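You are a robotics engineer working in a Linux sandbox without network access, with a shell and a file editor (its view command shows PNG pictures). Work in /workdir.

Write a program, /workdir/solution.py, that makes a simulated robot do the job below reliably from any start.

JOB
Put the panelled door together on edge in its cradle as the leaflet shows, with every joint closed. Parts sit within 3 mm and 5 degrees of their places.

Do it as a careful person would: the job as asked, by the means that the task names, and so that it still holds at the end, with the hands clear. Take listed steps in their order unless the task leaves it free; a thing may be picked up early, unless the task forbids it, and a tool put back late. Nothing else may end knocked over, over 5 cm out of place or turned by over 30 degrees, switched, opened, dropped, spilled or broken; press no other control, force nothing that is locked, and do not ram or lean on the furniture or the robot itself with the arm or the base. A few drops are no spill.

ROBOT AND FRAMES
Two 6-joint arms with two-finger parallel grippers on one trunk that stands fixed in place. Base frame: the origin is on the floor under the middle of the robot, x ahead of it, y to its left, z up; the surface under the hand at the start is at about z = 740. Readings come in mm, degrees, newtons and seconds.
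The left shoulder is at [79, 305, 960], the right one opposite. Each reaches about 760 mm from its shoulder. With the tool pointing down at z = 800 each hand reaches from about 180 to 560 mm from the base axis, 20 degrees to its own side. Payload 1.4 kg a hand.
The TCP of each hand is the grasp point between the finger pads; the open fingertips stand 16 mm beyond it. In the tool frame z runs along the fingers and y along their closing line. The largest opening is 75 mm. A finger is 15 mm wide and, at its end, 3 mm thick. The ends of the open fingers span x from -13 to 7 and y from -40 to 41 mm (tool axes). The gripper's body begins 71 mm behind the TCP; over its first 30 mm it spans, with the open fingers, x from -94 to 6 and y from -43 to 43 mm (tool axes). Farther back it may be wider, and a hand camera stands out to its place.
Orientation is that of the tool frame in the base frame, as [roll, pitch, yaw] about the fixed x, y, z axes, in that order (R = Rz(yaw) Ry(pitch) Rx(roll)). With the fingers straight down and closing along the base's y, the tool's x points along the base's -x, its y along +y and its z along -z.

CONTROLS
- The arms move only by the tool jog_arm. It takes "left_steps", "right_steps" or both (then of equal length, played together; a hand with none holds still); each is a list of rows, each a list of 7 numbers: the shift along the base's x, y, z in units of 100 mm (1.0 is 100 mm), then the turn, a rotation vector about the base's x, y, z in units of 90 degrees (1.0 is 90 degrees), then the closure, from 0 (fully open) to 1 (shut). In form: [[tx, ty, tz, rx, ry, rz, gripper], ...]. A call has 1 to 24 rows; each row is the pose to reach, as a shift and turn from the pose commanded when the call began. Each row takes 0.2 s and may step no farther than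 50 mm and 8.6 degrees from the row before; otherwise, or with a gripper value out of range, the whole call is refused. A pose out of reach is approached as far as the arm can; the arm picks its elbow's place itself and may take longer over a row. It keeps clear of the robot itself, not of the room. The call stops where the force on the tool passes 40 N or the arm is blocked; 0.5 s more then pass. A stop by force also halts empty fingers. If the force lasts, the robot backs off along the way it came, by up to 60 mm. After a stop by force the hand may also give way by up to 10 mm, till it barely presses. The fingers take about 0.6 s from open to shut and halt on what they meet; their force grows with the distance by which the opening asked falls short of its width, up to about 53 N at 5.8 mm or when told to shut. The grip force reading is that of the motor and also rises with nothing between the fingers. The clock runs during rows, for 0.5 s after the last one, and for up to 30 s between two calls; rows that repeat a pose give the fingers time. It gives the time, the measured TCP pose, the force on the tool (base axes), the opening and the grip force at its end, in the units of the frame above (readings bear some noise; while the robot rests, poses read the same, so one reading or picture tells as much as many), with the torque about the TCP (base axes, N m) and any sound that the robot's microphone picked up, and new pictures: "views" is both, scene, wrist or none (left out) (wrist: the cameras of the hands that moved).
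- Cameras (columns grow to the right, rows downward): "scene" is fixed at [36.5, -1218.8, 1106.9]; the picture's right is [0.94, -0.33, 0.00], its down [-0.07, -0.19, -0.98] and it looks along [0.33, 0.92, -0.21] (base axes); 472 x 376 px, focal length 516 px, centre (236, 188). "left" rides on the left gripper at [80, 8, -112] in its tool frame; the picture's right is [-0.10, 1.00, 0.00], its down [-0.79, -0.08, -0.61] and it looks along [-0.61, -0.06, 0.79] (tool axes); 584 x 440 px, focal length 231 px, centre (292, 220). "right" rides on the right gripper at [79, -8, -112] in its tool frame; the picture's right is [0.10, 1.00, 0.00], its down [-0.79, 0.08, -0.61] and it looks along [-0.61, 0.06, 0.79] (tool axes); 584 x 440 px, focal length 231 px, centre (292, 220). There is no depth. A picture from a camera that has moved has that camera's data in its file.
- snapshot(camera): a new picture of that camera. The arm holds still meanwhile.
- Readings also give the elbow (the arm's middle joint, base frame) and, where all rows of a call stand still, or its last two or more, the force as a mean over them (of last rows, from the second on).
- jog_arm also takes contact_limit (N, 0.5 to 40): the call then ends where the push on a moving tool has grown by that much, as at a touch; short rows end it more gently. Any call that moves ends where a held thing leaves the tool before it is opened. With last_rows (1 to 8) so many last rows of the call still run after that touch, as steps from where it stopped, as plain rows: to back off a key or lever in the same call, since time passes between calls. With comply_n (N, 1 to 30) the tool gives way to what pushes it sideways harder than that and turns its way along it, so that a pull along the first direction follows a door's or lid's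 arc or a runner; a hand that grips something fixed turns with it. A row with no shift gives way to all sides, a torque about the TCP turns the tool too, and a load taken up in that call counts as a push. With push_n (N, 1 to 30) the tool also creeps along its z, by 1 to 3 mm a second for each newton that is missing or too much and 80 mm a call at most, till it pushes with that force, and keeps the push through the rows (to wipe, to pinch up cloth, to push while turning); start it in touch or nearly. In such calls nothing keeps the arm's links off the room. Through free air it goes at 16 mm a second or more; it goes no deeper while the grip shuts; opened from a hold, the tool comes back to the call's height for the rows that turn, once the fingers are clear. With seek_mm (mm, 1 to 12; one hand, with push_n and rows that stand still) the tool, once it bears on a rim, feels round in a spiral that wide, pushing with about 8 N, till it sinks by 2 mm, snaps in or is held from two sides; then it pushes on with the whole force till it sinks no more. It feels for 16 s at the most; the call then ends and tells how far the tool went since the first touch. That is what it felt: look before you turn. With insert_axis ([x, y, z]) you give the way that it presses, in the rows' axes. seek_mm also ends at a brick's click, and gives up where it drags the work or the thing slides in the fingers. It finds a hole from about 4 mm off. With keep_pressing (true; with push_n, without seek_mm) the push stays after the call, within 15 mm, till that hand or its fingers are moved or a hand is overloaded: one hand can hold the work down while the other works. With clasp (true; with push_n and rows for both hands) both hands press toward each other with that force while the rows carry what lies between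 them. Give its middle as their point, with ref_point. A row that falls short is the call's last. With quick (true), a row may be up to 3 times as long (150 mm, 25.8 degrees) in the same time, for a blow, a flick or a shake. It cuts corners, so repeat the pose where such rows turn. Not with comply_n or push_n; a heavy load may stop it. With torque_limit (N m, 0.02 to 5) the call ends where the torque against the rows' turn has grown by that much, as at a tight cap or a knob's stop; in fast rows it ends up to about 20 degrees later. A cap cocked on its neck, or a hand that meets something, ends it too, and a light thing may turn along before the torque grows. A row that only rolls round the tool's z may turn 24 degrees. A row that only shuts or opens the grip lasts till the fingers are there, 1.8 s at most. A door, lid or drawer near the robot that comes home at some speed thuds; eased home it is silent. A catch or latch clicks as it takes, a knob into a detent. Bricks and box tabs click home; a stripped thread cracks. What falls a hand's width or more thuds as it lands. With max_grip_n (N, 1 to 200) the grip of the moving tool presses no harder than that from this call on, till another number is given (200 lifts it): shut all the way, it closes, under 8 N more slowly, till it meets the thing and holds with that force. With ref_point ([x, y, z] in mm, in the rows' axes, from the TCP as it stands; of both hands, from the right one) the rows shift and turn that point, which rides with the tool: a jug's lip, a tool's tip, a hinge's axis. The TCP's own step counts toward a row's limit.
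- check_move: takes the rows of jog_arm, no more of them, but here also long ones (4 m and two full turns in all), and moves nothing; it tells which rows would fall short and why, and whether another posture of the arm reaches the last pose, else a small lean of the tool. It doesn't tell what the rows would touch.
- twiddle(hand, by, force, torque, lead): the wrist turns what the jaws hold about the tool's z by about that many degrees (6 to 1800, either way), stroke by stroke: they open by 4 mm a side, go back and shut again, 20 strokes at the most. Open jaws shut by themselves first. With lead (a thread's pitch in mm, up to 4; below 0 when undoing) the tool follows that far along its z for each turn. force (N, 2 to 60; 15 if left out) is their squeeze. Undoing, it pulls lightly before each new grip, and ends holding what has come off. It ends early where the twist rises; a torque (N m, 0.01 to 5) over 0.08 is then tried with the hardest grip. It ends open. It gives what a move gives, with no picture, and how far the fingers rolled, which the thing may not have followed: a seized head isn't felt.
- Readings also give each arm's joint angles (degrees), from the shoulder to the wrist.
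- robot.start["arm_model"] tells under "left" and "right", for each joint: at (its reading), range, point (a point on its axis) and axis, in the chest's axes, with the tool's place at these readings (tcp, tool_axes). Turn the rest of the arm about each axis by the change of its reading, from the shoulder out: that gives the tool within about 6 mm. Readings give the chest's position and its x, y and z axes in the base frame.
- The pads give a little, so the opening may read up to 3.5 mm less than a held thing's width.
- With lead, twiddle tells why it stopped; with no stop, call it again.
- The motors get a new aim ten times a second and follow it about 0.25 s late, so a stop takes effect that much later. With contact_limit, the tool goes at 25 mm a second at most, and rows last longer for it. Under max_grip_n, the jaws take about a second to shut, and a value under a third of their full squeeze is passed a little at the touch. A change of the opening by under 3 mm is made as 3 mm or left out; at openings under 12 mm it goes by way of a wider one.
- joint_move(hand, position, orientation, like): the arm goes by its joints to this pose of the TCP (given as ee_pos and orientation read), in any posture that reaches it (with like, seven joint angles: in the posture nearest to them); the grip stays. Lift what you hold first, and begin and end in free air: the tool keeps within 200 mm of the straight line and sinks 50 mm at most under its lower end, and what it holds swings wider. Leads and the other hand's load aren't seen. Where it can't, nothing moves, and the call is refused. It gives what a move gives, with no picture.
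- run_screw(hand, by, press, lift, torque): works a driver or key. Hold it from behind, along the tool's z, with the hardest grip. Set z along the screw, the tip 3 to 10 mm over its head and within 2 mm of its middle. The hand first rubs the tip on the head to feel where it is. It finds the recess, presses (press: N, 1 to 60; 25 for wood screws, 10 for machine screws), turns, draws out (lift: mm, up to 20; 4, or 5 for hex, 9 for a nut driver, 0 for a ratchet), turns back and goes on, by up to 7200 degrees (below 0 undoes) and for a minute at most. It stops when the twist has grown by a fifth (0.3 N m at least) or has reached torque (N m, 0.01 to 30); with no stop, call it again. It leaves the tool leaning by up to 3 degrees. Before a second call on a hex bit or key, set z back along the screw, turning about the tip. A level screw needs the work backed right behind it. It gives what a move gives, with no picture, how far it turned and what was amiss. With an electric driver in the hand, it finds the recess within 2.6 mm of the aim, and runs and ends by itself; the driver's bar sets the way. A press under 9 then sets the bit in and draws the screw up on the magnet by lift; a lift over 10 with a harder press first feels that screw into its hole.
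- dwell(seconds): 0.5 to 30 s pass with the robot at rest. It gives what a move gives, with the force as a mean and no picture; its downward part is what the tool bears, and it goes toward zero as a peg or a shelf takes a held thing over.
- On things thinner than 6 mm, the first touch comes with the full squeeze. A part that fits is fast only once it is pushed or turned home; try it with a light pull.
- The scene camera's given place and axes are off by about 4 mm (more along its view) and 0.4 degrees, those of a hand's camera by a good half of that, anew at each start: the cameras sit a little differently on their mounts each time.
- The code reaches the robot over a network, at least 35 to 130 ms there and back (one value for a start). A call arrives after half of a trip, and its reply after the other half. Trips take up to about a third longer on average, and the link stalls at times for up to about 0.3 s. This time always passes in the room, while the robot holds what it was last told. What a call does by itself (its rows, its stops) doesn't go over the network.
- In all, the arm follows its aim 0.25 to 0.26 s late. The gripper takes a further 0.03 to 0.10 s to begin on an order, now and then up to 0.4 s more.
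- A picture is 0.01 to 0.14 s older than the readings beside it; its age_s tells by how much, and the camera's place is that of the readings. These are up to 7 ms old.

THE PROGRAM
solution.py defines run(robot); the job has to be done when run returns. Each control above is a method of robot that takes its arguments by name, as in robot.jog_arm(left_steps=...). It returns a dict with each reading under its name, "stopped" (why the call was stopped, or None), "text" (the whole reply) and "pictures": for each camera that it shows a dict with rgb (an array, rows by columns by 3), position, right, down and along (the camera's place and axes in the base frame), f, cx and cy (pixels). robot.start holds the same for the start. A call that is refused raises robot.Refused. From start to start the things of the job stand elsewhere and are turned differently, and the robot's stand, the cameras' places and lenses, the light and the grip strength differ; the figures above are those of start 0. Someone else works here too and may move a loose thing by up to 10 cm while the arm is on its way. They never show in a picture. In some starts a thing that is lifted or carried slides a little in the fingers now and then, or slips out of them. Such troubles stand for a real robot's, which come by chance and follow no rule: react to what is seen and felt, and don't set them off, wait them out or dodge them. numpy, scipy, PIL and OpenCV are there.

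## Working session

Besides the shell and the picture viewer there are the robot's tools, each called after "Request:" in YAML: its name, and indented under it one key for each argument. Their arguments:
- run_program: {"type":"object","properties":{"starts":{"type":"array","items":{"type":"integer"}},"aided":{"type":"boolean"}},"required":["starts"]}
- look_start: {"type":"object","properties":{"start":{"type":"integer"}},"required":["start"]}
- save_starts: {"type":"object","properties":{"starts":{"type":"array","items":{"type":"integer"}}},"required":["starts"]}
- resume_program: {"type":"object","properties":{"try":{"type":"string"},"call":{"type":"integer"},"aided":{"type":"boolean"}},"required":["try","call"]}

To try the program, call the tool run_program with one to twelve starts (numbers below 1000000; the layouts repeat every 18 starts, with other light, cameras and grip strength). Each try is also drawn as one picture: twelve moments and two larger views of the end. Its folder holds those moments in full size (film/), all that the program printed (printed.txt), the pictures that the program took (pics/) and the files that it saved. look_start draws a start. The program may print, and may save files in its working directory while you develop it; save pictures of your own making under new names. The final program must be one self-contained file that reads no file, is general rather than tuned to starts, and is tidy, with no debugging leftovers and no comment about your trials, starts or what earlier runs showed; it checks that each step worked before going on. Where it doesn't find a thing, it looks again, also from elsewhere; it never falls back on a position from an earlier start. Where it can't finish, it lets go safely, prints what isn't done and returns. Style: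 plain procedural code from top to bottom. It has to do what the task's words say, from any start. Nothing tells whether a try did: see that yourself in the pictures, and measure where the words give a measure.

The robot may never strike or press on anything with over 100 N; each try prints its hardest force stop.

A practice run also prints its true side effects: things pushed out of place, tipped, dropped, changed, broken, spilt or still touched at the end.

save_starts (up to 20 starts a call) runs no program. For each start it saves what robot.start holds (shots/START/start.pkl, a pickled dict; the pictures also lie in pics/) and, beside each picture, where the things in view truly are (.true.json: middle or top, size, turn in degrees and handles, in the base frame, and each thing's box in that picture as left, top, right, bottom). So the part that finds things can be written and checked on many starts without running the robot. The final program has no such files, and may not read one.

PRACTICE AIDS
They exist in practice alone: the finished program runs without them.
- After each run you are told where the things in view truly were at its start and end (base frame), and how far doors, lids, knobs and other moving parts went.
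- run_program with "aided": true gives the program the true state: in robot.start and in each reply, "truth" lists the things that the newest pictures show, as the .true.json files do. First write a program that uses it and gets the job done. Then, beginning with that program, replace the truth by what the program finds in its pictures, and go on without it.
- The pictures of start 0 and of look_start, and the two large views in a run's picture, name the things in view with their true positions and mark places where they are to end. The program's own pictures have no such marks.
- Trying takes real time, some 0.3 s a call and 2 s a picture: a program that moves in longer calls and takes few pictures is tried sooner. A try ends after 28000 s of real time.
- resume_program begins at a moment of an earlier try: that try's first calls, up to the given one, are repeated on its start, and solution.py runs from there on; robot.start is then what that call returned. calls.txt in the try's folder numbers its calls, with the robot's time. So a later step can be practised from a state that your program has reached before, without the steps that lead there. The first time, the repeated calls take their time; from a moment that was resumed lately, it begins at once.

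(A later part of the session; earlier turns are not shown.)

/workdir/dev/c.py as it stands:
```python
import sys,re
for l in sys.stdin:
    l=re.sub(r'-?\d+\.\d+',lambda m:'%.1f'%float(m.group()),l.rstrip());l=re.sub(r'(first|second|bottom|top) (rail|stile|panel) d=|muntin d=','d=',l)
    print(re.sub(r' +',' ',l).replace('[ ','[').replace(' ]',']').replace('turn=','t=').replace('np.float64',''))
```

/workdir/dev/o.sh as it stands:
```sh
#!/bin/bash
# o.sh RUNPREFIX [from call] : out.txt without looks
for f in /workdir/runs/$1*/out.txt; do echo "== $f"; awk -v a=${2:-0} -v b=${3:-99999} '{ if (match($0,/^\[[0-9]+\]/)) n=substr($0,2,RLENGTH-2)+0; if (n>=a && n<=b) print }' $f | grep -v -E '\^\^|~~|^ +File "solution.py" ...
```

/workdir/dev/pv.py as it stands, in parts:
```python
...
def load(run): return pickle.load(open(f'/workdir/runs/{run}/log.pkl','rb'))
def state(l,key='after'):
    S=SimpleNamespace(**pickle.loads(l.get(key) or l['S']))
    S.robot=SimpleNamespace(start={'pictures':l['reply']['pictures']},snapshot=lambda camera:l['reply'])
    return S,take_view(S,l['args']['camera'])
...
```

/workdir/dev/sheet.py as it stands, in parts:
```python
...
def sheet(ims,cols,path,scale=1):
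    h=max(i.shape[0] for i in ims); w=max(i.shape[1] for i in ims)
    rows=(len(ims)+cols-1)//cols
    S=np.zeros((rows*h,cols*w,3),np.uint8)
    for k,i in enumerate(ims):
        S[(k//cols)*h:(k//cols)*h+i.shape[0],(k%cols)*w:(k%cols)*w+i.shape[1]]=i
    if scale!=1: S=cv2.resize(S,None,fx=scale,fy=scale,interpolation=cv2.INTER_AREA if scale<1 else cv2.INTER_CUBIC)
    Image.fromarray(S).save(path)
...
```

View /workdir/runs/030_start50/film.png

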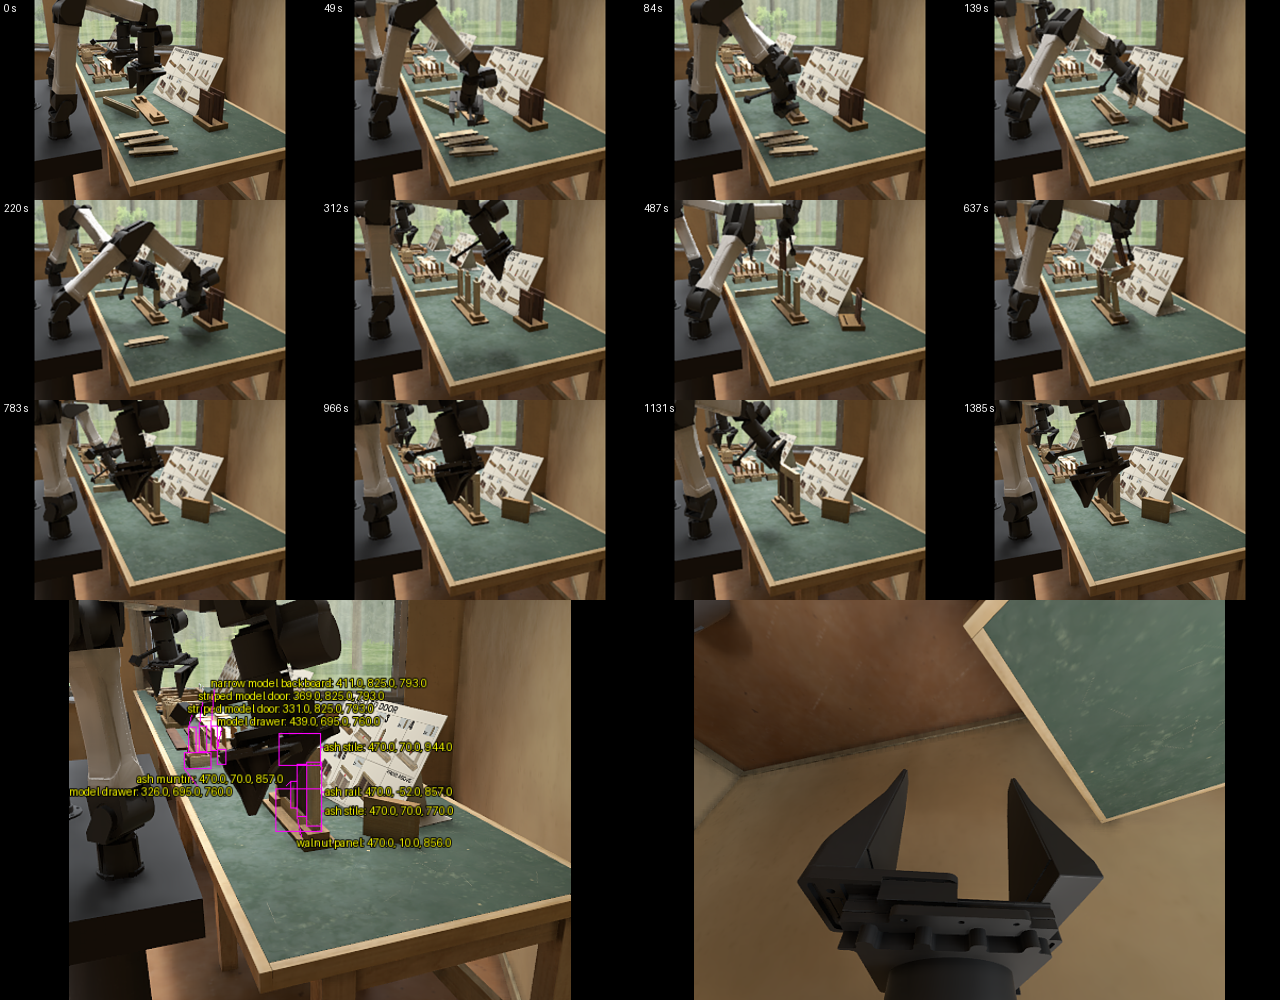

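```bash
cd /workdir; dev/o.sh 030_start36 226 332 | python3 dev/c.py | cut -c1-200 | head -90
```

```text
== /workdir/runs/030_start36/out.txt
[226] MARK fetched first panel t=405.0 cpu=25 real=228 checks=126
[230] REFIT first panel 0.0>0.4 [0.2 -4. 0.7] [-0.6 -0.1 -0.2]
[231] poke [0. 0. 0. 0. 0. 0.] d=5.0 2.1 145.3 t=0.5 -0.9 0.1 F=7 3 6 w=10.6
[233] REFIT first panel 0.0>0.4 [0.6 -3. 1.2] [-0.8 -0.4 0.]
[233] watch d=4.9 2.5 145.9 t=0.8 -1.1 0.1 F=7 3 6 w=10.6
[234] poke [-5. -2.1 -0. -0.5 0.9 -0.1] d=-2.9 -2.2 147.3 t=-0.1 0.3 -0.1 F=7 3 5 w=10.6
[236] watch d=-3.5 -1.9 145.4 t=-0.2 0.6 -0.3 F=7 3 5 w=10.6
[237] poke [-2.1 0.1 -0. -0.4 0.6 0.] d=2.0 0.9 147.8 t=0.2 -0.3 -0.3 F=7 3 5 w=10.6
[239] watch d=1.2 0.3 146.2 t=0.1 -0.0 -0.6 F=7 3 5 w=10.6
[240] press [-0. -0. -4.] d=-2.8 3.2 144.2 t=1.2 0.6 0.7 F=6 4 8 w=10.6
[242] watch d=-2.1 0.1 145.0 t=0.1 0.4 0.6 F=6 4 8 w=10.6
[243] poke [-3.1 -0.4 -0. -0.5 0.8 0.2] d=0.1 -0.6 145.8 t=-0.2 0.0 0.2 F=7 2 5 w=10.6
[245] watch d=-0.4 -1.7 144.7 t=-0.7 0.2 -0.0 F=7 2 5 w=10.6
[246] press [-0. -0. -4.] d=-6.1 0.6 142.2 t=0.4 1.5 -0.1 F=4 1 6 w=10.6
[248] watch d=-6.7 -3.3 144.0 t=-1.0 1.6 0.1 F=4 1 6 w=10.6
[249] poke [-3.7 -0.3 -0. -0.5 0.8 0.2] d=1.9 0.3 146.3 t=0.0 -0.1 -0.1 F=7 3 5 w=10.6
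[251] watch d=1.5 0.3 146.0 t=0.2 -0.1 -0.1 F=7 3 5 w=10.6
[252] press [-0. -0. -4.] d=-0.9 0.9 144.7 t=0.3 0.0 0.1 F=3 2 4 w=10.6
[254] watch d=-1.0 0.5 145.5 t=0.6 0.0 0.3 F=3 2 4 w=10.6
[255] poke [-4.4 -0.2 -0. -0.4 0.8 0.2] d=2.0 0.8 147.8 t=0.3 -0.5 -0.0 F=7 3 5 w=10.6
[257] watch d=0.9 0.5 146.1 t=0.1 -0.2 -0.0 F=7 3 5 w=10.6
[258] press [-0. -0. -4.] d=1.2 -0.1 144.6 t=0.3 -0.2 -0.0 F=2 1 5 w=10.6
[260] watch d=1.1 -0.6 145.6 t=0.5 -0.3 -0.0 F=2 1 5 w=10.6
[261] poke [-6. -0.8 -0. -0.6 1.1 0.3] d=0.5 -0.7 147.7 t=-0.1 0.1 -0.1 F=7 3 5 w=10.6
[263] watch d=-0.7 -0.1 146.4 t=0.0 0.3 0.0 F=7 3 5 w=10.6
[264] press [-0. -0. -4.] d=0.6 -0.1 144.7 t=0.3 -0.0 -0.1 F=3 2 5 w=10.6
[266] watch d=1.2 -0.9 145.6 t=0.4 -0.1 -0.2 F=3 2 5 w=10.6
[267] press [0. 0. 0.] d=1.9 -2.3 157.1 t=0.3 -0.3 -0.4 F=-8 -3 -5 w=10.6
[267] watch d=1.9 -2.3 157.1 t=0.3 -0.3 -0.4 F=-8 -3 -5 w=10.6
[268] poke [0. 0. 0. 0. 0. 0.] d=5.9 1.0 147.5 t=0.6 -0.8 -0.2 F=7 3 5 w=10.6
[270] watch d=5.0 1.2 146.1 t=0.7 -0.6 -0.1 F=7 3 5 w=10.6
[271] poke [-5.9 -1. -0. -0.6 0.8 0.2] d=0.1 0.9 146.3 t=0.2 -0.3 0.1 F=7 3 5 w=10.6
[273] watch d=-0.8 0.5 145.9 t=0.2 -0.2 0.1 F=7 3 5 w=10.6
[274] press [-0. -0. -4.] d=-1.5 0.7 144.6 t=0.3 0.2 0.1 F=-4 -1 4 w=10.6
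[276] watch d=-1.3 0.1 145.2 t=0.4 0.2 0.1 F=-4 -1 4 w=10.6
[277] poke [-6. -1.9 -0. -0.8 1.1 0.1] d=-2.6 -2.8 146.0 t=-0.5 0.3 -0.1 F=7 3 5 w=10.6
[279] watch d=-2.7 -3.1 144.8 t=-0.6 0.4 -0.2 F=7 3 5 w=10.6
[280] poke [-4.7 -0.5 -0. -0.5 0.9 0.2] d=-1.4 -1.1 145.9 t=-0.3 0.3 -0.1 F=7 3 5 w=10.6
[282] watch d=-1.6 -0.9 145.1 t=-0.2 0.3 -0.1 F=7 3 5 w=10.6
[283] press [-0. -0. -4.] d=-1.8 -2.1 143.5 t=-0.2 0.4 -0.3 F=4 2 8 w=10.6
[285] watch d=-1.0 -3.4 145.0 t=-0.1 0.2 -0.4 F=4 2 8 w=10.6
[286] poke [-3.4 0.8 -0. -0.3 0.7 0.3] d=3.1 0.8 146.9 t=0.2 -0.3 -0.0 F=7 3 4 w=10.6
[288] watch d=2.1 0.6 145.6 t=0.3 -0.1 0.1 F=7 3 4 w=10.6
[289] poke [-4.9 0.3 -0. -0.4 0.8 0.3] d=0.9 0.9 145.5 t=0.3 -0.1 0.2 F=7 3 5 w=10.6
[291] watch d=-0.0 1.7 145.5 t=0.4 -0.1 0.3 F=7 3 5 w=10.6
[292] press [-0. -0. -4.] d=-2.1 0.9 144.2 t=0.3 0.3 0.3 F=5 3 7 w=10.6
[294] watch d=-2.8 1.1 145.3 t=0.5 0.3 0.4 F=5 3 7 w=10.6
[295] poke [-6.1 -0.3 -0. -0.5 1. 0.2] d=-2.0 -0.6 146.2 t=-0.1 0.3 0.0 F=7 3 5 w=10.6
[297] watch d=-2.8 -1.1 144.9 t=-0.3 0.6 -0.1 F=7 3 5 w=10.6
[298] press [0. 0. 0.] d=-2.7 -1.2 157.4 t=-0.1 0.2 -0.1 F=-8 -2 -5 w=10.6
[298] watch d=-2.7 -1.2 157.4 t=-0.1 0.2 -0.1 F=-8 -2 -5 w=10.6
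[299] poke [0. 0. 0. 0. 0. 0.] d=3.1 1.0 145.8 t=0.4 -0.7 -0.1 F=7 3 5 w=10.6
[301] watch d=3.2 0.5 146.1 t=0.6 -0.9 -0.1 F=7 3 5 w=10.6
[302] poke [-3.1 -1. -0. -0.4 0.7 0.1] d=-0.1 -1.0 146.4 t=-0.0 0.3 -0.0 F=7 2 5 w=10.6
[304] watch d=-0.2 -1.5 145.3 t=0.0 0.4 -0.1 F=7 2 5 w=10.6
[305] press [-0. -0. -4.] d=-1.8 -2.8 143.9 t=-0.4 0.4 -0.3 F=4 1 7 w=10.6
[307] watch d=-0.7 -4.3 144.7 t=-0.4 0.2 -0.6 F=4 1 7 w=10.6
[308] poke [-3. -0.1 -0. -0.4 0.4 0.2] d=1.5 0.3 146.1 t=0.2 -0.4 -0.1 F=7 3 4 w=10.6
[310] watch d=0.4 1.4 145.4 t=0.3 -0.3 -0.0 F=7 3 4 w=10.6
[311] press [-0. -0. -4.] d=0.5 0.9 144.1 t=0.3 -0.1 0.1 F=2 1 8 w=10.6
[313] watch d=1.2 0.2 145.1 t=0.4 -0.4 0.1 F=2 1 8 w=10.6
[314] poke [-3.8 -0.3 -0. -0.5 0.6 0.2] d=0.9 -1.3 146.9 t=-0.2 -0.2 -0.0 F=7 2 5 w=10.6
[316] watch d=-0.2 -1.0 145.1 t=-0.2 0.1 -0.1 F=7 2 5 w=10.6
[317] press [-0. -0. -4.] d=-6.9 -2.8 143.9 t=0.0 1.3 0.1 F=1 1 5 w=10.6
[319] watch d=-6.3 -4.0 144.8 t=0.2 1.2 0.0 F=1 1 5 w=10.6
[320] poke [-4.6 0.3 -0. -0.4 0.9 0.3] d=0.4 1.2 146.8 t=0.2 -0.1 0.1 F=7 3 5 w=10.6
[322] watch d=-0.5 2.3 145.5 t=0.3 0.1 0.1 F=7 3 5 w=10.6
[323] poke [-4.9 0. -0. -0.5 0.9 0.2] d=0.4 1.4 145.8 t=0.3 -0.1 0.0 F=7 3 4 w=10.6
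[325] watch d=0.0 1.1 145.3 t=0.3 -0.0 0.0 F=7 3 4 w=10.6
[326] press [-0. -0. -4.] d=-0.1 0.7 144.2 t=0.3 -0.0 0.1 F=3 2 6 w=10.6
[328] watch d=-0.1 -0.1 145.3 t=0.4 -0.2 0.2 F=3 2 6 w=10.6
[329] poke [-5.1 -1.2 -0. -0.7 1. 0.2] d=-2.2 -1.0 146.7 t=-0.2 0.3 0.1 F=7 3 5 w=10.6
[331] watch d=-3.1 -1.3 145.0 t=-0.2 0.5 0.1 F=7 3 5 w=10.6
[332] press [0. 0. 0.] d=-3.1 -2.0 155.6 t=-0.3 0.3 -0.1 F=-8 -3 -5 w=10.6
[332] watch d=-3.1 -2.0 155.6 t=-0.3 0.3 -0.1 F=-8 -3 -5 w=10.6
[332] MARK PRINT Trying again: the first panel doesn't go in.
[332] TRACE put_in:1629 < run:1706
```

```bash
cd /workdir; cat dev/pv.py; LOOK=1 dev/o.sh 030_start36 226 246 | grep look | cut -c1-200; python3 dev/pv.py 030_start36 327,328 2 2
```

```text
# pv.py RUN call,call,... [cols] [scale] [crop u0,v0,u1,v1 in upright picture] : pictures with overlay
exec(open('/workdir/dev/base.py').read())
def load(run): return pickle.load(open(f'/workdir/runs/{run}/log.pkl','rb'))
def state(l,key='after'):
    S=SimpleNamespace(**pickle.loads(l.get(key) or l['S']))
    S.robot=SimpleNamespace(start={'pictures':l['reply']['pictures']},snapshot=lambda camera:l['reply'])
    return S,take_view(S,l['args']['camera'])
if __name__=='__main__':
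    L={l["n"]:l for l in load(sys.argv[1])};ims=[];sc=float(sys.argv[4]) if len(sys.argv)>4 else 1
    for k in sys.argv[2].split(','):
        raw=k.endswith('r');l=L[int(k.rstrip('r'))];S,v=state(l)
        im=overlay(S,v,s=sc) if not raw else np.ascontiguousarray(cv2.resize((255*(v['rgb']/255)**.8).astype('u1'),None,fx=sc,fy=sc,interpolation=cv2.INTER_CUBIC)[::-1,::-1])
        if len(sys.argv)>5: a,b,c,d=[int(float(t)*sc) for t in sys.argv[5].split(',')];im=np.ascontiguousarray(im[b:d,a:c])
        cv2.putText(im,k,(5,20),0,.7,(255,255,0),2);ims.append(im)
    sheet(ims,int(sys.argv[3]) if len(sys.argv)>3 else 3,'/workdir/dev/s.png')
[226] look right cradle:157/0.85 botile:14/0.44 topile:53/0.70 holder:23/0.95 firnel:71/0.88 secnel:205/0.46 secail:82/0.53 
[228] look right topile:45/0.88 firnel:71/0.89 firail:3/0.76 
[230] look left cradle:115/0.79 botile:147/0.63 topile:25/0.67 firail:108/0.49 muntin:157/0.65 firnel:144/0.42 
[232] look right topile:66/0.75 firnel:71/0.72 
[233] look left cradle:114/0.78 topile:26/0.69 firail:104/0.38 firnel:165/0.36 LOST muntin,bottom stile
[235] look right topile:63/0.84 firnel:70/0.57 firail:14/0.06 
[236] look left cradle:117/0.76 botile:147/0.39 topile:25/0.70 firnel:169/0.36 firail:107/0.33 LOST muntin
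[238] look right topile:64/0.80 firnel:71/0.78 firail:5/0.04 
[239] look left cradle:116/0.80 botile:147/0.38 topile:25/0.69 firnel:166/0.37 firail:107/0.33 LOST muntin
[241] look right topile:50/0.84 firnel:71/0.77 firail:22/0.78 
[242] look left cradle:114/0.79 botile:149/0.61 topile:25/0.72 firnel:167/0.34 firail:105/0.53 muntin:147/0.64 
[244] look right topile:59/0.84 firnel:70/0.84 firail:8/0.04 
[245] look left cradle:116/0.79 botile:149/0.45 topile:25/0.73 firnel:167/0.37 firail:105/0.28 LOST muntin
```

View /workdir/dev/s.png

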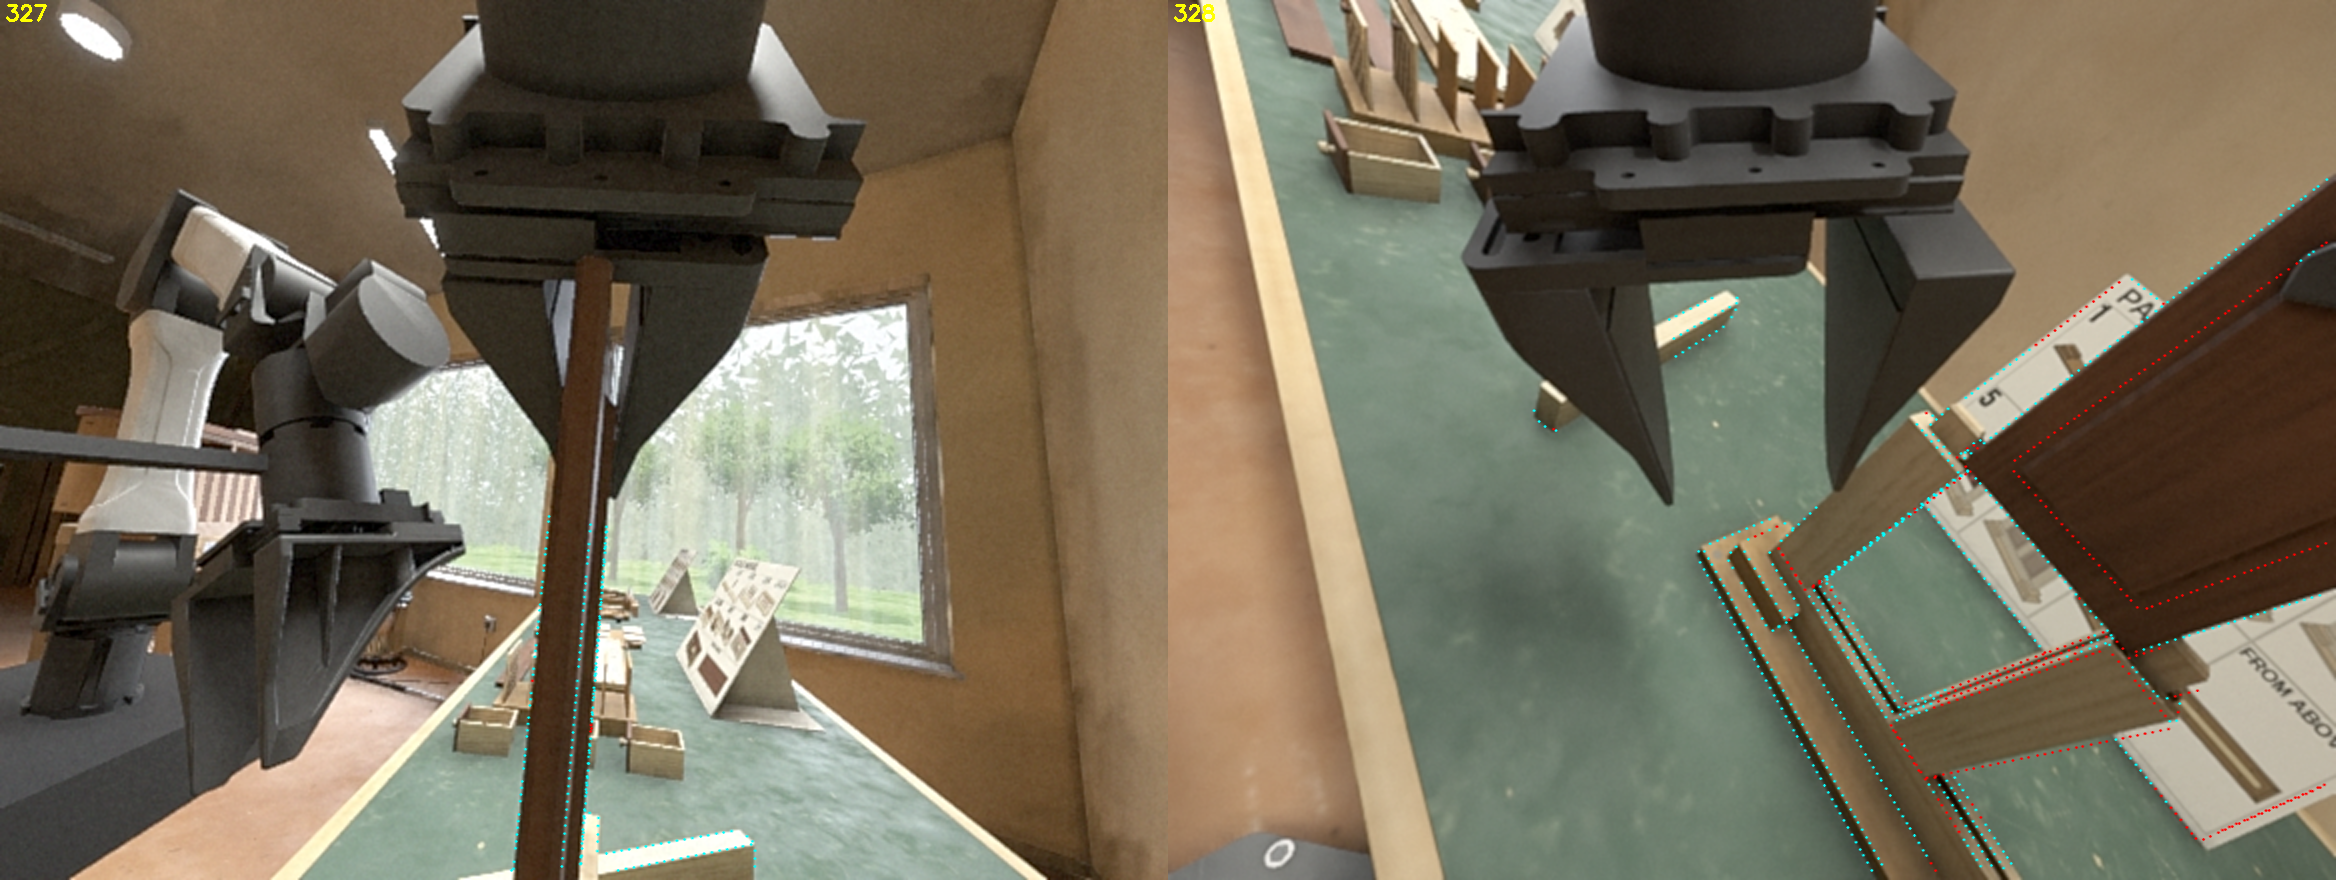

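```bash
cd /workdir; dev/o.sh 030_start44 226 270 | python3 dev/c.py | cut -c1-130 | head -50; dev/o.sh 030_start44 484 505 | python3 dev/c.py | cut -c1-130; LOOK=1 dev/o.sh 030_start44 226 236 | grep look | cut -c1-200; python3 dev/pv.py 030_start44 236,237 2 2
```

```text
== /workdir/runs/030_start44/out.txt
[226] MARK handed t=406.7 cpu=22 real=231 checks=136
[232] poke [0. 0. 0. 0. 0. 0.] d=-4.1 7.8 20.0 t=0.9 0.8 -0.2 F=-0 -1 3 w=35.5
[234] watch d=-0.9 9.3 18.4 t=0.8 0.6 -0.5 F=-0 -1 3 w=35.5
[235] poke [-4.1 7.8 -0. -0.9 -0.8 0.2] d=-8.2 13.4 19.8 t=-0.1 0.1 0.4 F=-0 -0 3 w=35.5
[237] watch d=-5.4 14.5 18.4 t=-0.3 -0.3 0.0 F=-0 -0 3 w=35.5
[238] poke [-8. 8. -0. -0.8 -0.9 -0.2] d=-11.1 12.9 18.3 t=-0.1 -0.0 0.5 F=-0 -1 3 w=35.5
[240] watch d=-10.2 13.7 18.5 t=-0.3 -0.3 0.2 F=-0 -1 3 w=35.5
[241] poke [-8. 8. -0. -0.8 -0.9 -0.4] d=-11.8 13.7 18.1 t=0.1 -0.1 0.1 F=-0 -1 3 w=35.5
[243] watch d=-9.9 13.8 18.5 t=-0.1 -0.3 -0.2 F=-0 -1 3 w=35.5
[244] poke [-8. 8. -0. -0.8 -0.8 -0.6] d=-12.1 12.9 18.3 t=-0.1 -0.0 -0.3 F=-0 -1 3 w=35.5
[246] watch d=-10.6 13.2 18.5 t=-0.3 -0.2 -0.5 F=-0 -1 3 w=35.5
[247] poke [-8. 8. -0. -0.7 -0.8 -0.4] d=-12.2 13.3 18.3 t=-0.0 0.0 -0.2 F=-1 -0 3 w=35.5
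[249] watch d=-10.5 13.9 18.5 t=-0.2 -0.2 -0.5 F=-1 -0 3 w=35.5
[250] poke [-8. 8. -0. -0.7 -0.8 -0.2] d=-10.6 12.6 17.7 t=-0.1 -0.3 -0.1 F=-0 -1 3 w=35.5
[252] watch d=-9.6 13.8 18.4 t=-0.1 -0.3 -0.4 F=-0 -1 3 w=35.5
[253] press [0. 0. 0.] d=-8.3 11.0 18.6 t=-0.6 -0.9 -0.1 F=-2 2 -0 w=35.5
[253] watch d=-8.3 11.0 18.6 t=-0.6 -0.9 -0.1 F=-2 2 -0 w=35.5
[254] press [0. 0. 3.] d=-17.5 19.5 30.7 t=0.9 0.5 0.1 F=-0 0 0 w=35.5
[256] watch d=-16.8 20.4 31.1 t=0.9 0.4 -0.2 F=-0 0 0 w=35.5
[257] poke [0. 0. 0. 0. 0. 0.] d=-3.4 6.0 19.6 t=0.8 0.8 0.1 F=-0 -0 3 w=35.5
[259] watch d=-1.0 6.0 18.5 t=0.5 0.5 -0.2 F=-0 -0 3 w=35.5
[260] poke [-3.4 6. -0. -0.8 -0.8 -0.1] d=-7.3 9.6 19.4 t=-0.1 -0.0 0.3 F=-1 -0 3 w=35.5
[262] watch d=-5.1 10.4 18.5 t=-0.4 -0.2 -0.1 F=-1 -0 3 w=35.5
[263] poke [-8. 8. -0. -0.7 -0.8 -0.4] d=-9.8 12.3 18.1 t=-0.1 -0.0 0.1 F=-0 -0 3 w=35.5
[265] watch d=-9.4 13.0 18.7 t=-0.3 -0.2 -0.1 F=-0 -0 3 w=35.5
[266] poke [-8. 8. -0. -0.7 -0.8 -0.4] d=-11.6 14.1 18.3 t=0.0 0.1 -0.1 F=-1 -1 3 w=35.5
[268] watch d=-10.7 14.7 18.6 t=-0.2 -0.0 -0.4 F=-1 -1 3 w=35.5
[269] poke [-8. 8. -0. -0.6 -0.8 -0.4] d=-9.9 14.1 18.3 t=-0.2 -0.2 -0.4 F=-1 -1 3 w=35.5
== /workdir/runs/030_start44/out.txt
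[484] plan second rail l c5.8 p0,26 dir-1/60 h0
[484] MARK fetched second rail t=768.9 cpu=37 real=489 checks=241
[490] poke [0. 0. 0. 0. 0. 0.] d=-0.4 1.3 18.8 t=0.1 0.5 -0.5 F=-0 -1 2 w=35.5
[492] watch d=0.3 0.8 18.5 t=-0.0 0.5 -0.4 F=-0 -1 2 w=35.5
[493] press [-0. -0. -7.] d=7.7 2.0 2.2 t=0.8 -2.0 -0.4 F=-0 1 1 w=35.5
[494] REFIT second rail 0.5>0.8 [-1.1 0. 0.1] [0.1 1.8 0.]
[495] watch d=0.4 -0.4 2.1 t=0.7 1.7 -0.2 F=-0 1 1 w=35.5
[496] press [0. 0. -4.] d=0.4 0.9 0.4 t=0.3 0.3 0.2 F=-3 3 2 w=35.5
[497] press [-0. -0. -12.] d=0.8 2.1 -0.3 t=0.6 -0.2 -0.1 F=-3 1 10 w=35.5
[498] press [0. 0. -2.] d=1.2 0.4 -0.6 t=0.3 -0.3 -0.1 F=-3 1 2 w=35.5
[500] watch d=0.4 -0.5 0.7 t=0.3 -0.3 0.1 F=-3 1 2 w=35.5
[505] MARK checked 3 0.6/0.6 t=804.6 cpu=39 real=513 checks=252
[228] look left holder:68/0.79 firnel:113/0.35 secnel:83/0.57 secail:92/0.70 
[231] look right botile:27/0.46 cradle:108/0.85 topile:23/0.74 firnel:93/0.46 secail:32/0.70 muntin:43/0.78 
[233] look left botile:66/0.84 cradle:10/0.29 holder:83/0.83 firnel:91/0.38 secnel:43/0.64 secail:93/0.74 
[234] look right botile:13/0.42 cradle:102/0.86 topile:22/0.69 firnel:92/0.49 secail:38/0.71 muntin:44/0.82 
[236] look left botile:35/0.89 cradle:5/0.28 holder:83/0.82 firnel:93/0.39 secnel:45/0.67 secail:94/0.73 
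```

View /workdir/dev/s.png

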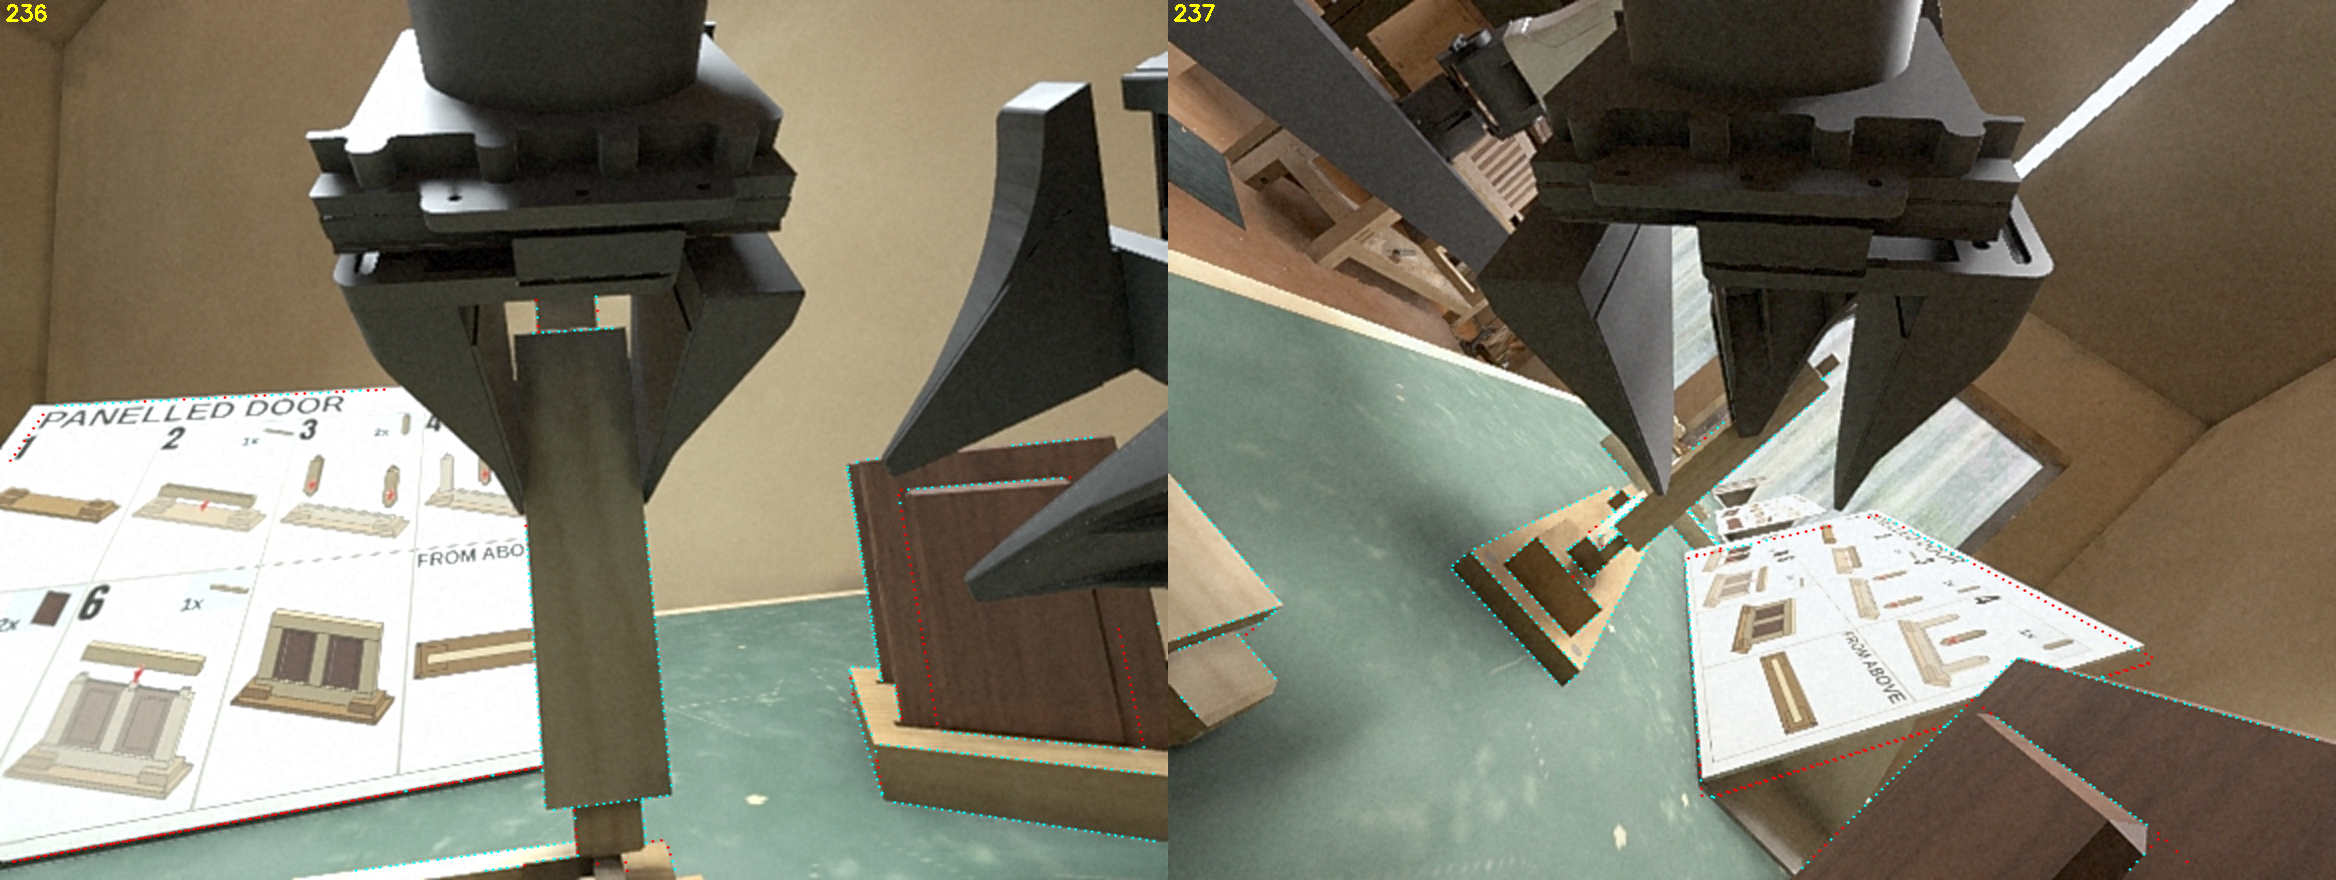

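```bash
cd /workdir; python3 - <<'E'
__name__='x'
exec(open('dev/pv.py').read())
def crop(run,n,box,sc,g=.6):
    L={l["n"]:l for l in load(run)};S,v=state(L[n])
    im=np.ascontiguousarray(cv2.resize((255*(v['rgb']/255)**g).astype('u1'),None,fx=sc,fy=sc,interpolation=cv2.INTER_CUBIC)[::-1,::-1])
    a,b,c,d=[t*sc for t in box];return im[b:d,a:c]
sheet([crop('030_start44',237,(380,320,560,440),5),crop('030_start36',327,(250,110,430,230),5),crop('030_start36',328,(350,180,530,300),5),crop('030_start36',328,(400,270,580,390),5)],2,'dev/s.png')
E
```

```text
(no output)
```

View /workdir/dev/s.png

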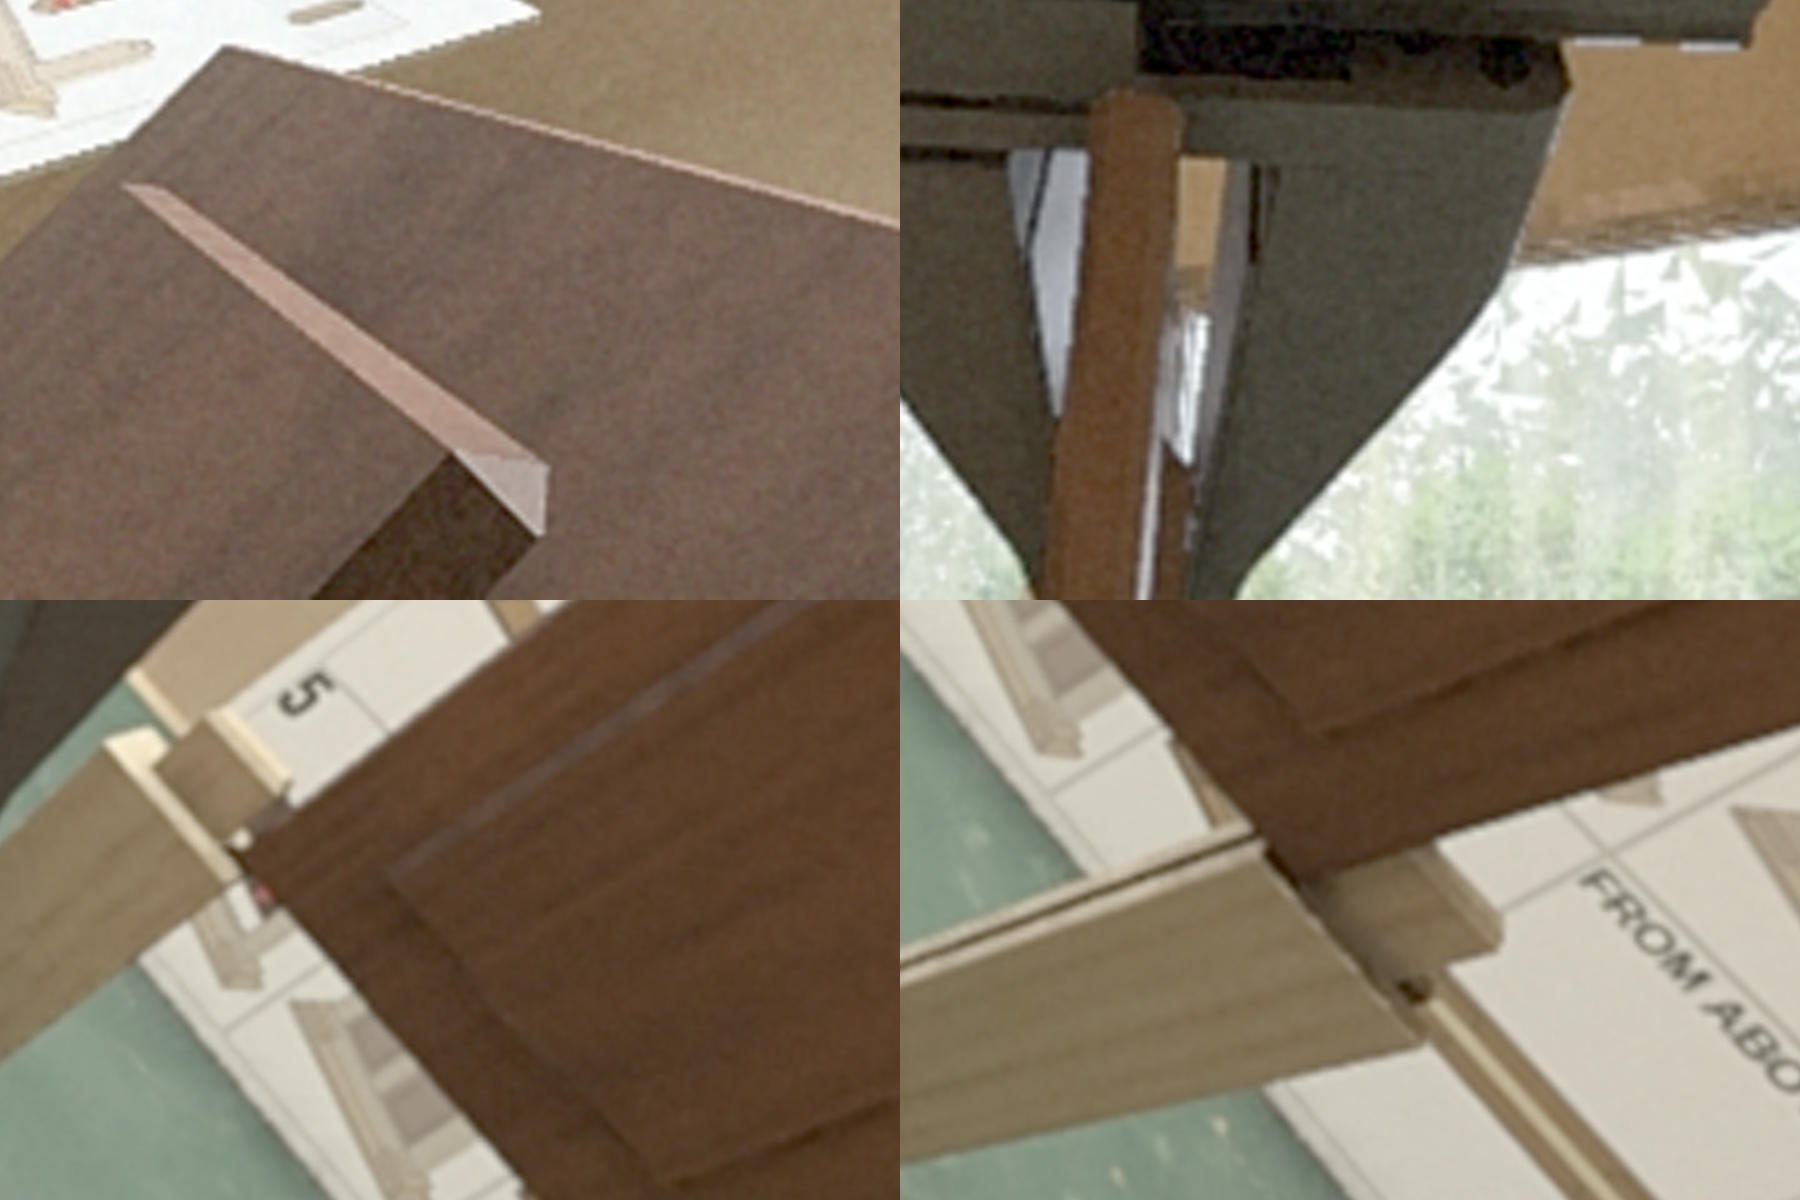

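```bash
cd /workdir; dev/o.sh 030_start50 442 518 | python3 dev/c.py | cut -c1-130 | head -70; LOOK=1 dev/o.sh 030_start50 340 364 | cut -c1-200;  LOOK=1 dev/o.sh 030_start50 508 518 | grep look | cut -c1-200; python3 dev/pv.py 030_start50 344,354,358,360 2 1.5
```

```text
== /workdir/runs/030_start50/out.txt
[442] MARK fetched top stile t=782.4 cpu=78 real=509 checks=214
[448] poke [0. 0. 0. 0. 0. 0.] d=1.5 -0.2 17.9 t=-0.0 -0.8 -0.1 F=7 -2 6 w=19.8
[450] watch d=0.8 -1.7 18.2 t=-0.1 -0.9 -0.2 F=7 -2 6 w=19.8
[451] press [-0. -0. -4.] d=-0.7 -1.0 17.1 t=-0.1 -0.3 -0.4 F=-5 -1 6 w=19.8
[453] watch d=-0.9 -1.3 18.2 t=-0.0 -0.3 -0.4 F=-5 -1 6 w=19.8
[454] poke [-1.5 0.2 -0. 0. 0.8 0.1] d=1.0 0.7 17.8 t=-0.2 -0.2 0.0 F=6 -2 6 w=19.8
[456] watch d=0.3 0.6 18.2 t=-0.1 -0.0 0.2 F=6 -2 6 w=19.8
[457] press [-0. -0. -4.] d=1.7 0.4 17.1 t=-0.1 -0.6 0.2 F=2 0 4 w=19.8
[459] watch d=1.8 0.4 18.1 t=-0.0 -0.7 0.1 F=2 0 4 w=19.8
[460] poke [-2.4 -0.5 -0. 0.2 1. 0.1] d=0.4 -0.4 18.5 t=-0.1 0.1 0.1 F=6 -3 5 w=19.8
[462] watch d=-0.8 -1.7 18.4 t=-0.2 0.3 0.0 F=6 -3 5 w=19.8
[463] press [-0. -0. -4.] d=5.4 -0.8 17.1 t=-0.2 -1.6 -0.0 F=2 -2 5 w=19.8
[465] watch d=6.2 -0.8 18.2 t=-0.0 -1.6 -0.0 F=2 -2 5 w=19.8
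[466] poke [-2.6 -0.4 -0. 0.2 1. 0.1] d=-0.4 -0.4 17.9 t=-0.0 -0.0 -0.1 F=7 -2 5 w=19.8
[468] watch d=-1.1 -0.5 18.2 t=-0.2 0.1 -0.0 F=7 -2 5 w=19.8
[469] press [-0. -0. -4.] d=5.4 -1.1 17.5 t=-0.3 -1.3 0.1 F=5 -2 9 w=19.8
[471] watch d=5.9 -0.4 18.0 t=-0.2 -1.4 0.1 F=5 -2 9 w=19.8
[472] poke [-2.5 -0. -0. 0.3 1. 0.1] d=0.1 0.1 17.7 t=-0.1 -0.1 0.1 F=6 -2 4 w=19.8
[474] watch d=-0.7 -0.3 18.1 t=-0.1 0.1 0.1 F=6 -2 4 w=19.8
[475] press [-0. -0. -4.] d=3.3 -0.1 17.2 t=-0.2 -0.8 0.0 F=2 -1 5 w=19.8
[477] watch d=3.7 0.0 18.4 t=-0.1 -0.9 0.0 F=2 -1 5 w=19.8
[478] poke [-2.5 -0.1 -0. 0.3 1. 0.1] d=0.3 0.1 18.4 t=-0.0 0.2 0.3 F=6 -3 5 w=19.8
[480] watch d=-0.5 -0.9 18.4 t=-0.1 0.4 0.4 F=6 -3 5 w=19.8
[481] press [-0. -0. -4.] d=2.1 -0.2 17.2 t=-0.1 -0.6 0.0 F=3 -1 6 w=19.8
[483] watch d=2.3 0.1 17.7 t=-0.1 -0.7 0.1 F=3 -1 6 w=19.8
[484] poke [-2.7 -0.2 -0. 0.3 0.9 -0.1] d=0.4 -1.0 17.5 t=-0.3 -0.0 -0.0 F=7 -3 4 w=19.8
[486] watch d=-0.7 -1.9 17.6 t=-0.3 0.3 -0.2 F=7 -3 4 w=19.8
[487] press [-0. -0. -4.] d=3.2 -1.6 16.5 t=-0.5 -0.9 -0.1 F=3 -1 6 w=19.8
[489] watch d=3.3 -1.6 17.5 t=-0.6 -0.9 -0.0 F=3 -1 6 w=19.8
[490] press [0. 0. 0.] d=2.0 -0.6 26.4 t=-0.4 -0.8 -0.1 F=-8 2 -4 w=19.8
[490] watch d=2.0 -0.6 26.4 t=-0.4 -0.8 -0.1 F=-8 2 -4 w=19.8
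[491] poke [0. 0. 0. 0. 0. 0.] d=1.3 -0.4 16.0 t=-0.3 -0.5 -0.0 F=6 -3 4 w=19.8
[493] watch d=1.0 -0.2 16.6 t=-0.2 -0.5 -0.1 F=6 -3 4 w=19.8
[494] press [-0. -0. -4.] d=2.1 0.0 15.5 t=-0.0 -0.6 0.0 F=-4 0 2 w=19.8
[496] watch d=1.8 -0.2 16.3 t=-0.0 -0.5 0.1 F=-4 0 2 w=19.8
[497] poke [-1.3 0.4 -0. 0.3 0.5 0.] d=1.7 -0.3 16.2 t=-0.1 -0.3 0.1 F=7 -2 4 w=19.8
[499] watch d=1.3 -0.6 14.5 t=-0.1 -0.3 0.1 F=7 -2 4 w=19.8
[500] press [0. 0. -4.] d=-0.5 -0.0 -0.4 t=0.0 0.3 0.1 F=5 -3 5 w=19.8
[501] press [-0. -0. -12.] d=0.1 -0.3 -1.8 t=0.0 -0.0 0.0 F=3 -2 12 w=19.8
[502] press [0. 0. -2.] d=-0.9 1.1 -0.4 t=0.3 0.0 -0.2 F=-6 0 -3 w=19.8
[504] watch d=-1.7 0.4 1.5 t=0.4 0.7 -0.2 F=-6 0 -3 w=19.8
[505] press [-0. -0. -18.] d=-1.9 -0.4 -2.0 t=-0.1 0.2 0.1 F=2 -3 18 w=19.8
[506] press [0. 0. -2.] d=0.2 -0.6 -0.5 t=0.1 0.2 0.1 F=-7 1 -1 w=19.8
[508] watch d=-0.3 -1.5 0.4 t=0.2 0.6 0.0 F=-7 1 -1 w=19.8
[517] MARK checked 5 0.6/1.0 t=893.5 cpu=90 real=627 checks=245
== /workdir/runs/030_start50/out.txt
[340] plan second panel r c3.9 p0,66 dir90/80 h24
[344] look right cradle:65/0.82 topile:43/0.64 botile:46/0.60 holder:10/0.39 firnel:24/0.31 firail:43/0.53 muntin:125/0.67 secail:51/0.64 LOST second panel
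[350] look right cradle:68/0.81 topile:39/0.68 botile:36/0.54 holder:4/0.47 firnel:47/0.49 firail:45/0.54 muntin:131/0.67 secail:37/0.66 LOST second panel
[356] hold second panel right True F=-3 1 -1 w=10.4
[358] look right cradle:66/0.78 topile:39/0.70 botile:32/0.53 firnel:50/0.45 secnel:138/0.57 firail:48/0.52 muntin:127/0.70 secail:15/0.60 
[358] MARK fetched second panel t=632.4 cpu=55 real=387 checks=179
[360] look right  LOST second panel
[362] look left cradle:102/0.84 topile:98/0.95 botile:118/0.57 secnel:164/0.24 firail:32/0.32 muntin:115/0.34 secail:101/0.48 LOST first panel
[363] poke [0. 0. 0. 0. 0. 0.] d=43.6 7.9 172.0 t=2.4 -10.1 -1.6 F=5 2 5 w=10.4
[364] look right  LOST second panel
[508] look right topile:154/0.61 LOST first panel,second panel,first rail,second rail,muntin
[513] look right cradle:17/0.59 topile:142/0.57 botile:26/0.46 firail:64/0.47 muntin:61/0.61 secail:107/0.62 LOST first panel,second panel
[515] look right cradle:68/0.58 topile:146/0.56 botile:85/0.48 firail:76/0.49 muntin:87/0.54 secail:105/0.48 LOST first panel,second panel
[517] look right cradle:219/0.75 topile:49/0.51 botile:97/0.54 firail:74/0.46 muntin:63/0.48 secail:87/0.49 LOST first panel,second panelTraceback (most recent call last):
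  File "/workdir/dev/pv.py", line 11, in <module>
    raw=k.endswith('r');l=L[int(k.rstrip('r'))];S,v=state(l)
                                                    ~~~~~^^^
  File "/workdir/dev/pv.py", line 7, in state
    return S,take_view(S,l['args']['camera'])
                         ~~~~~~~~~^^^^^^^^^^
KeyError: 'camera'
```

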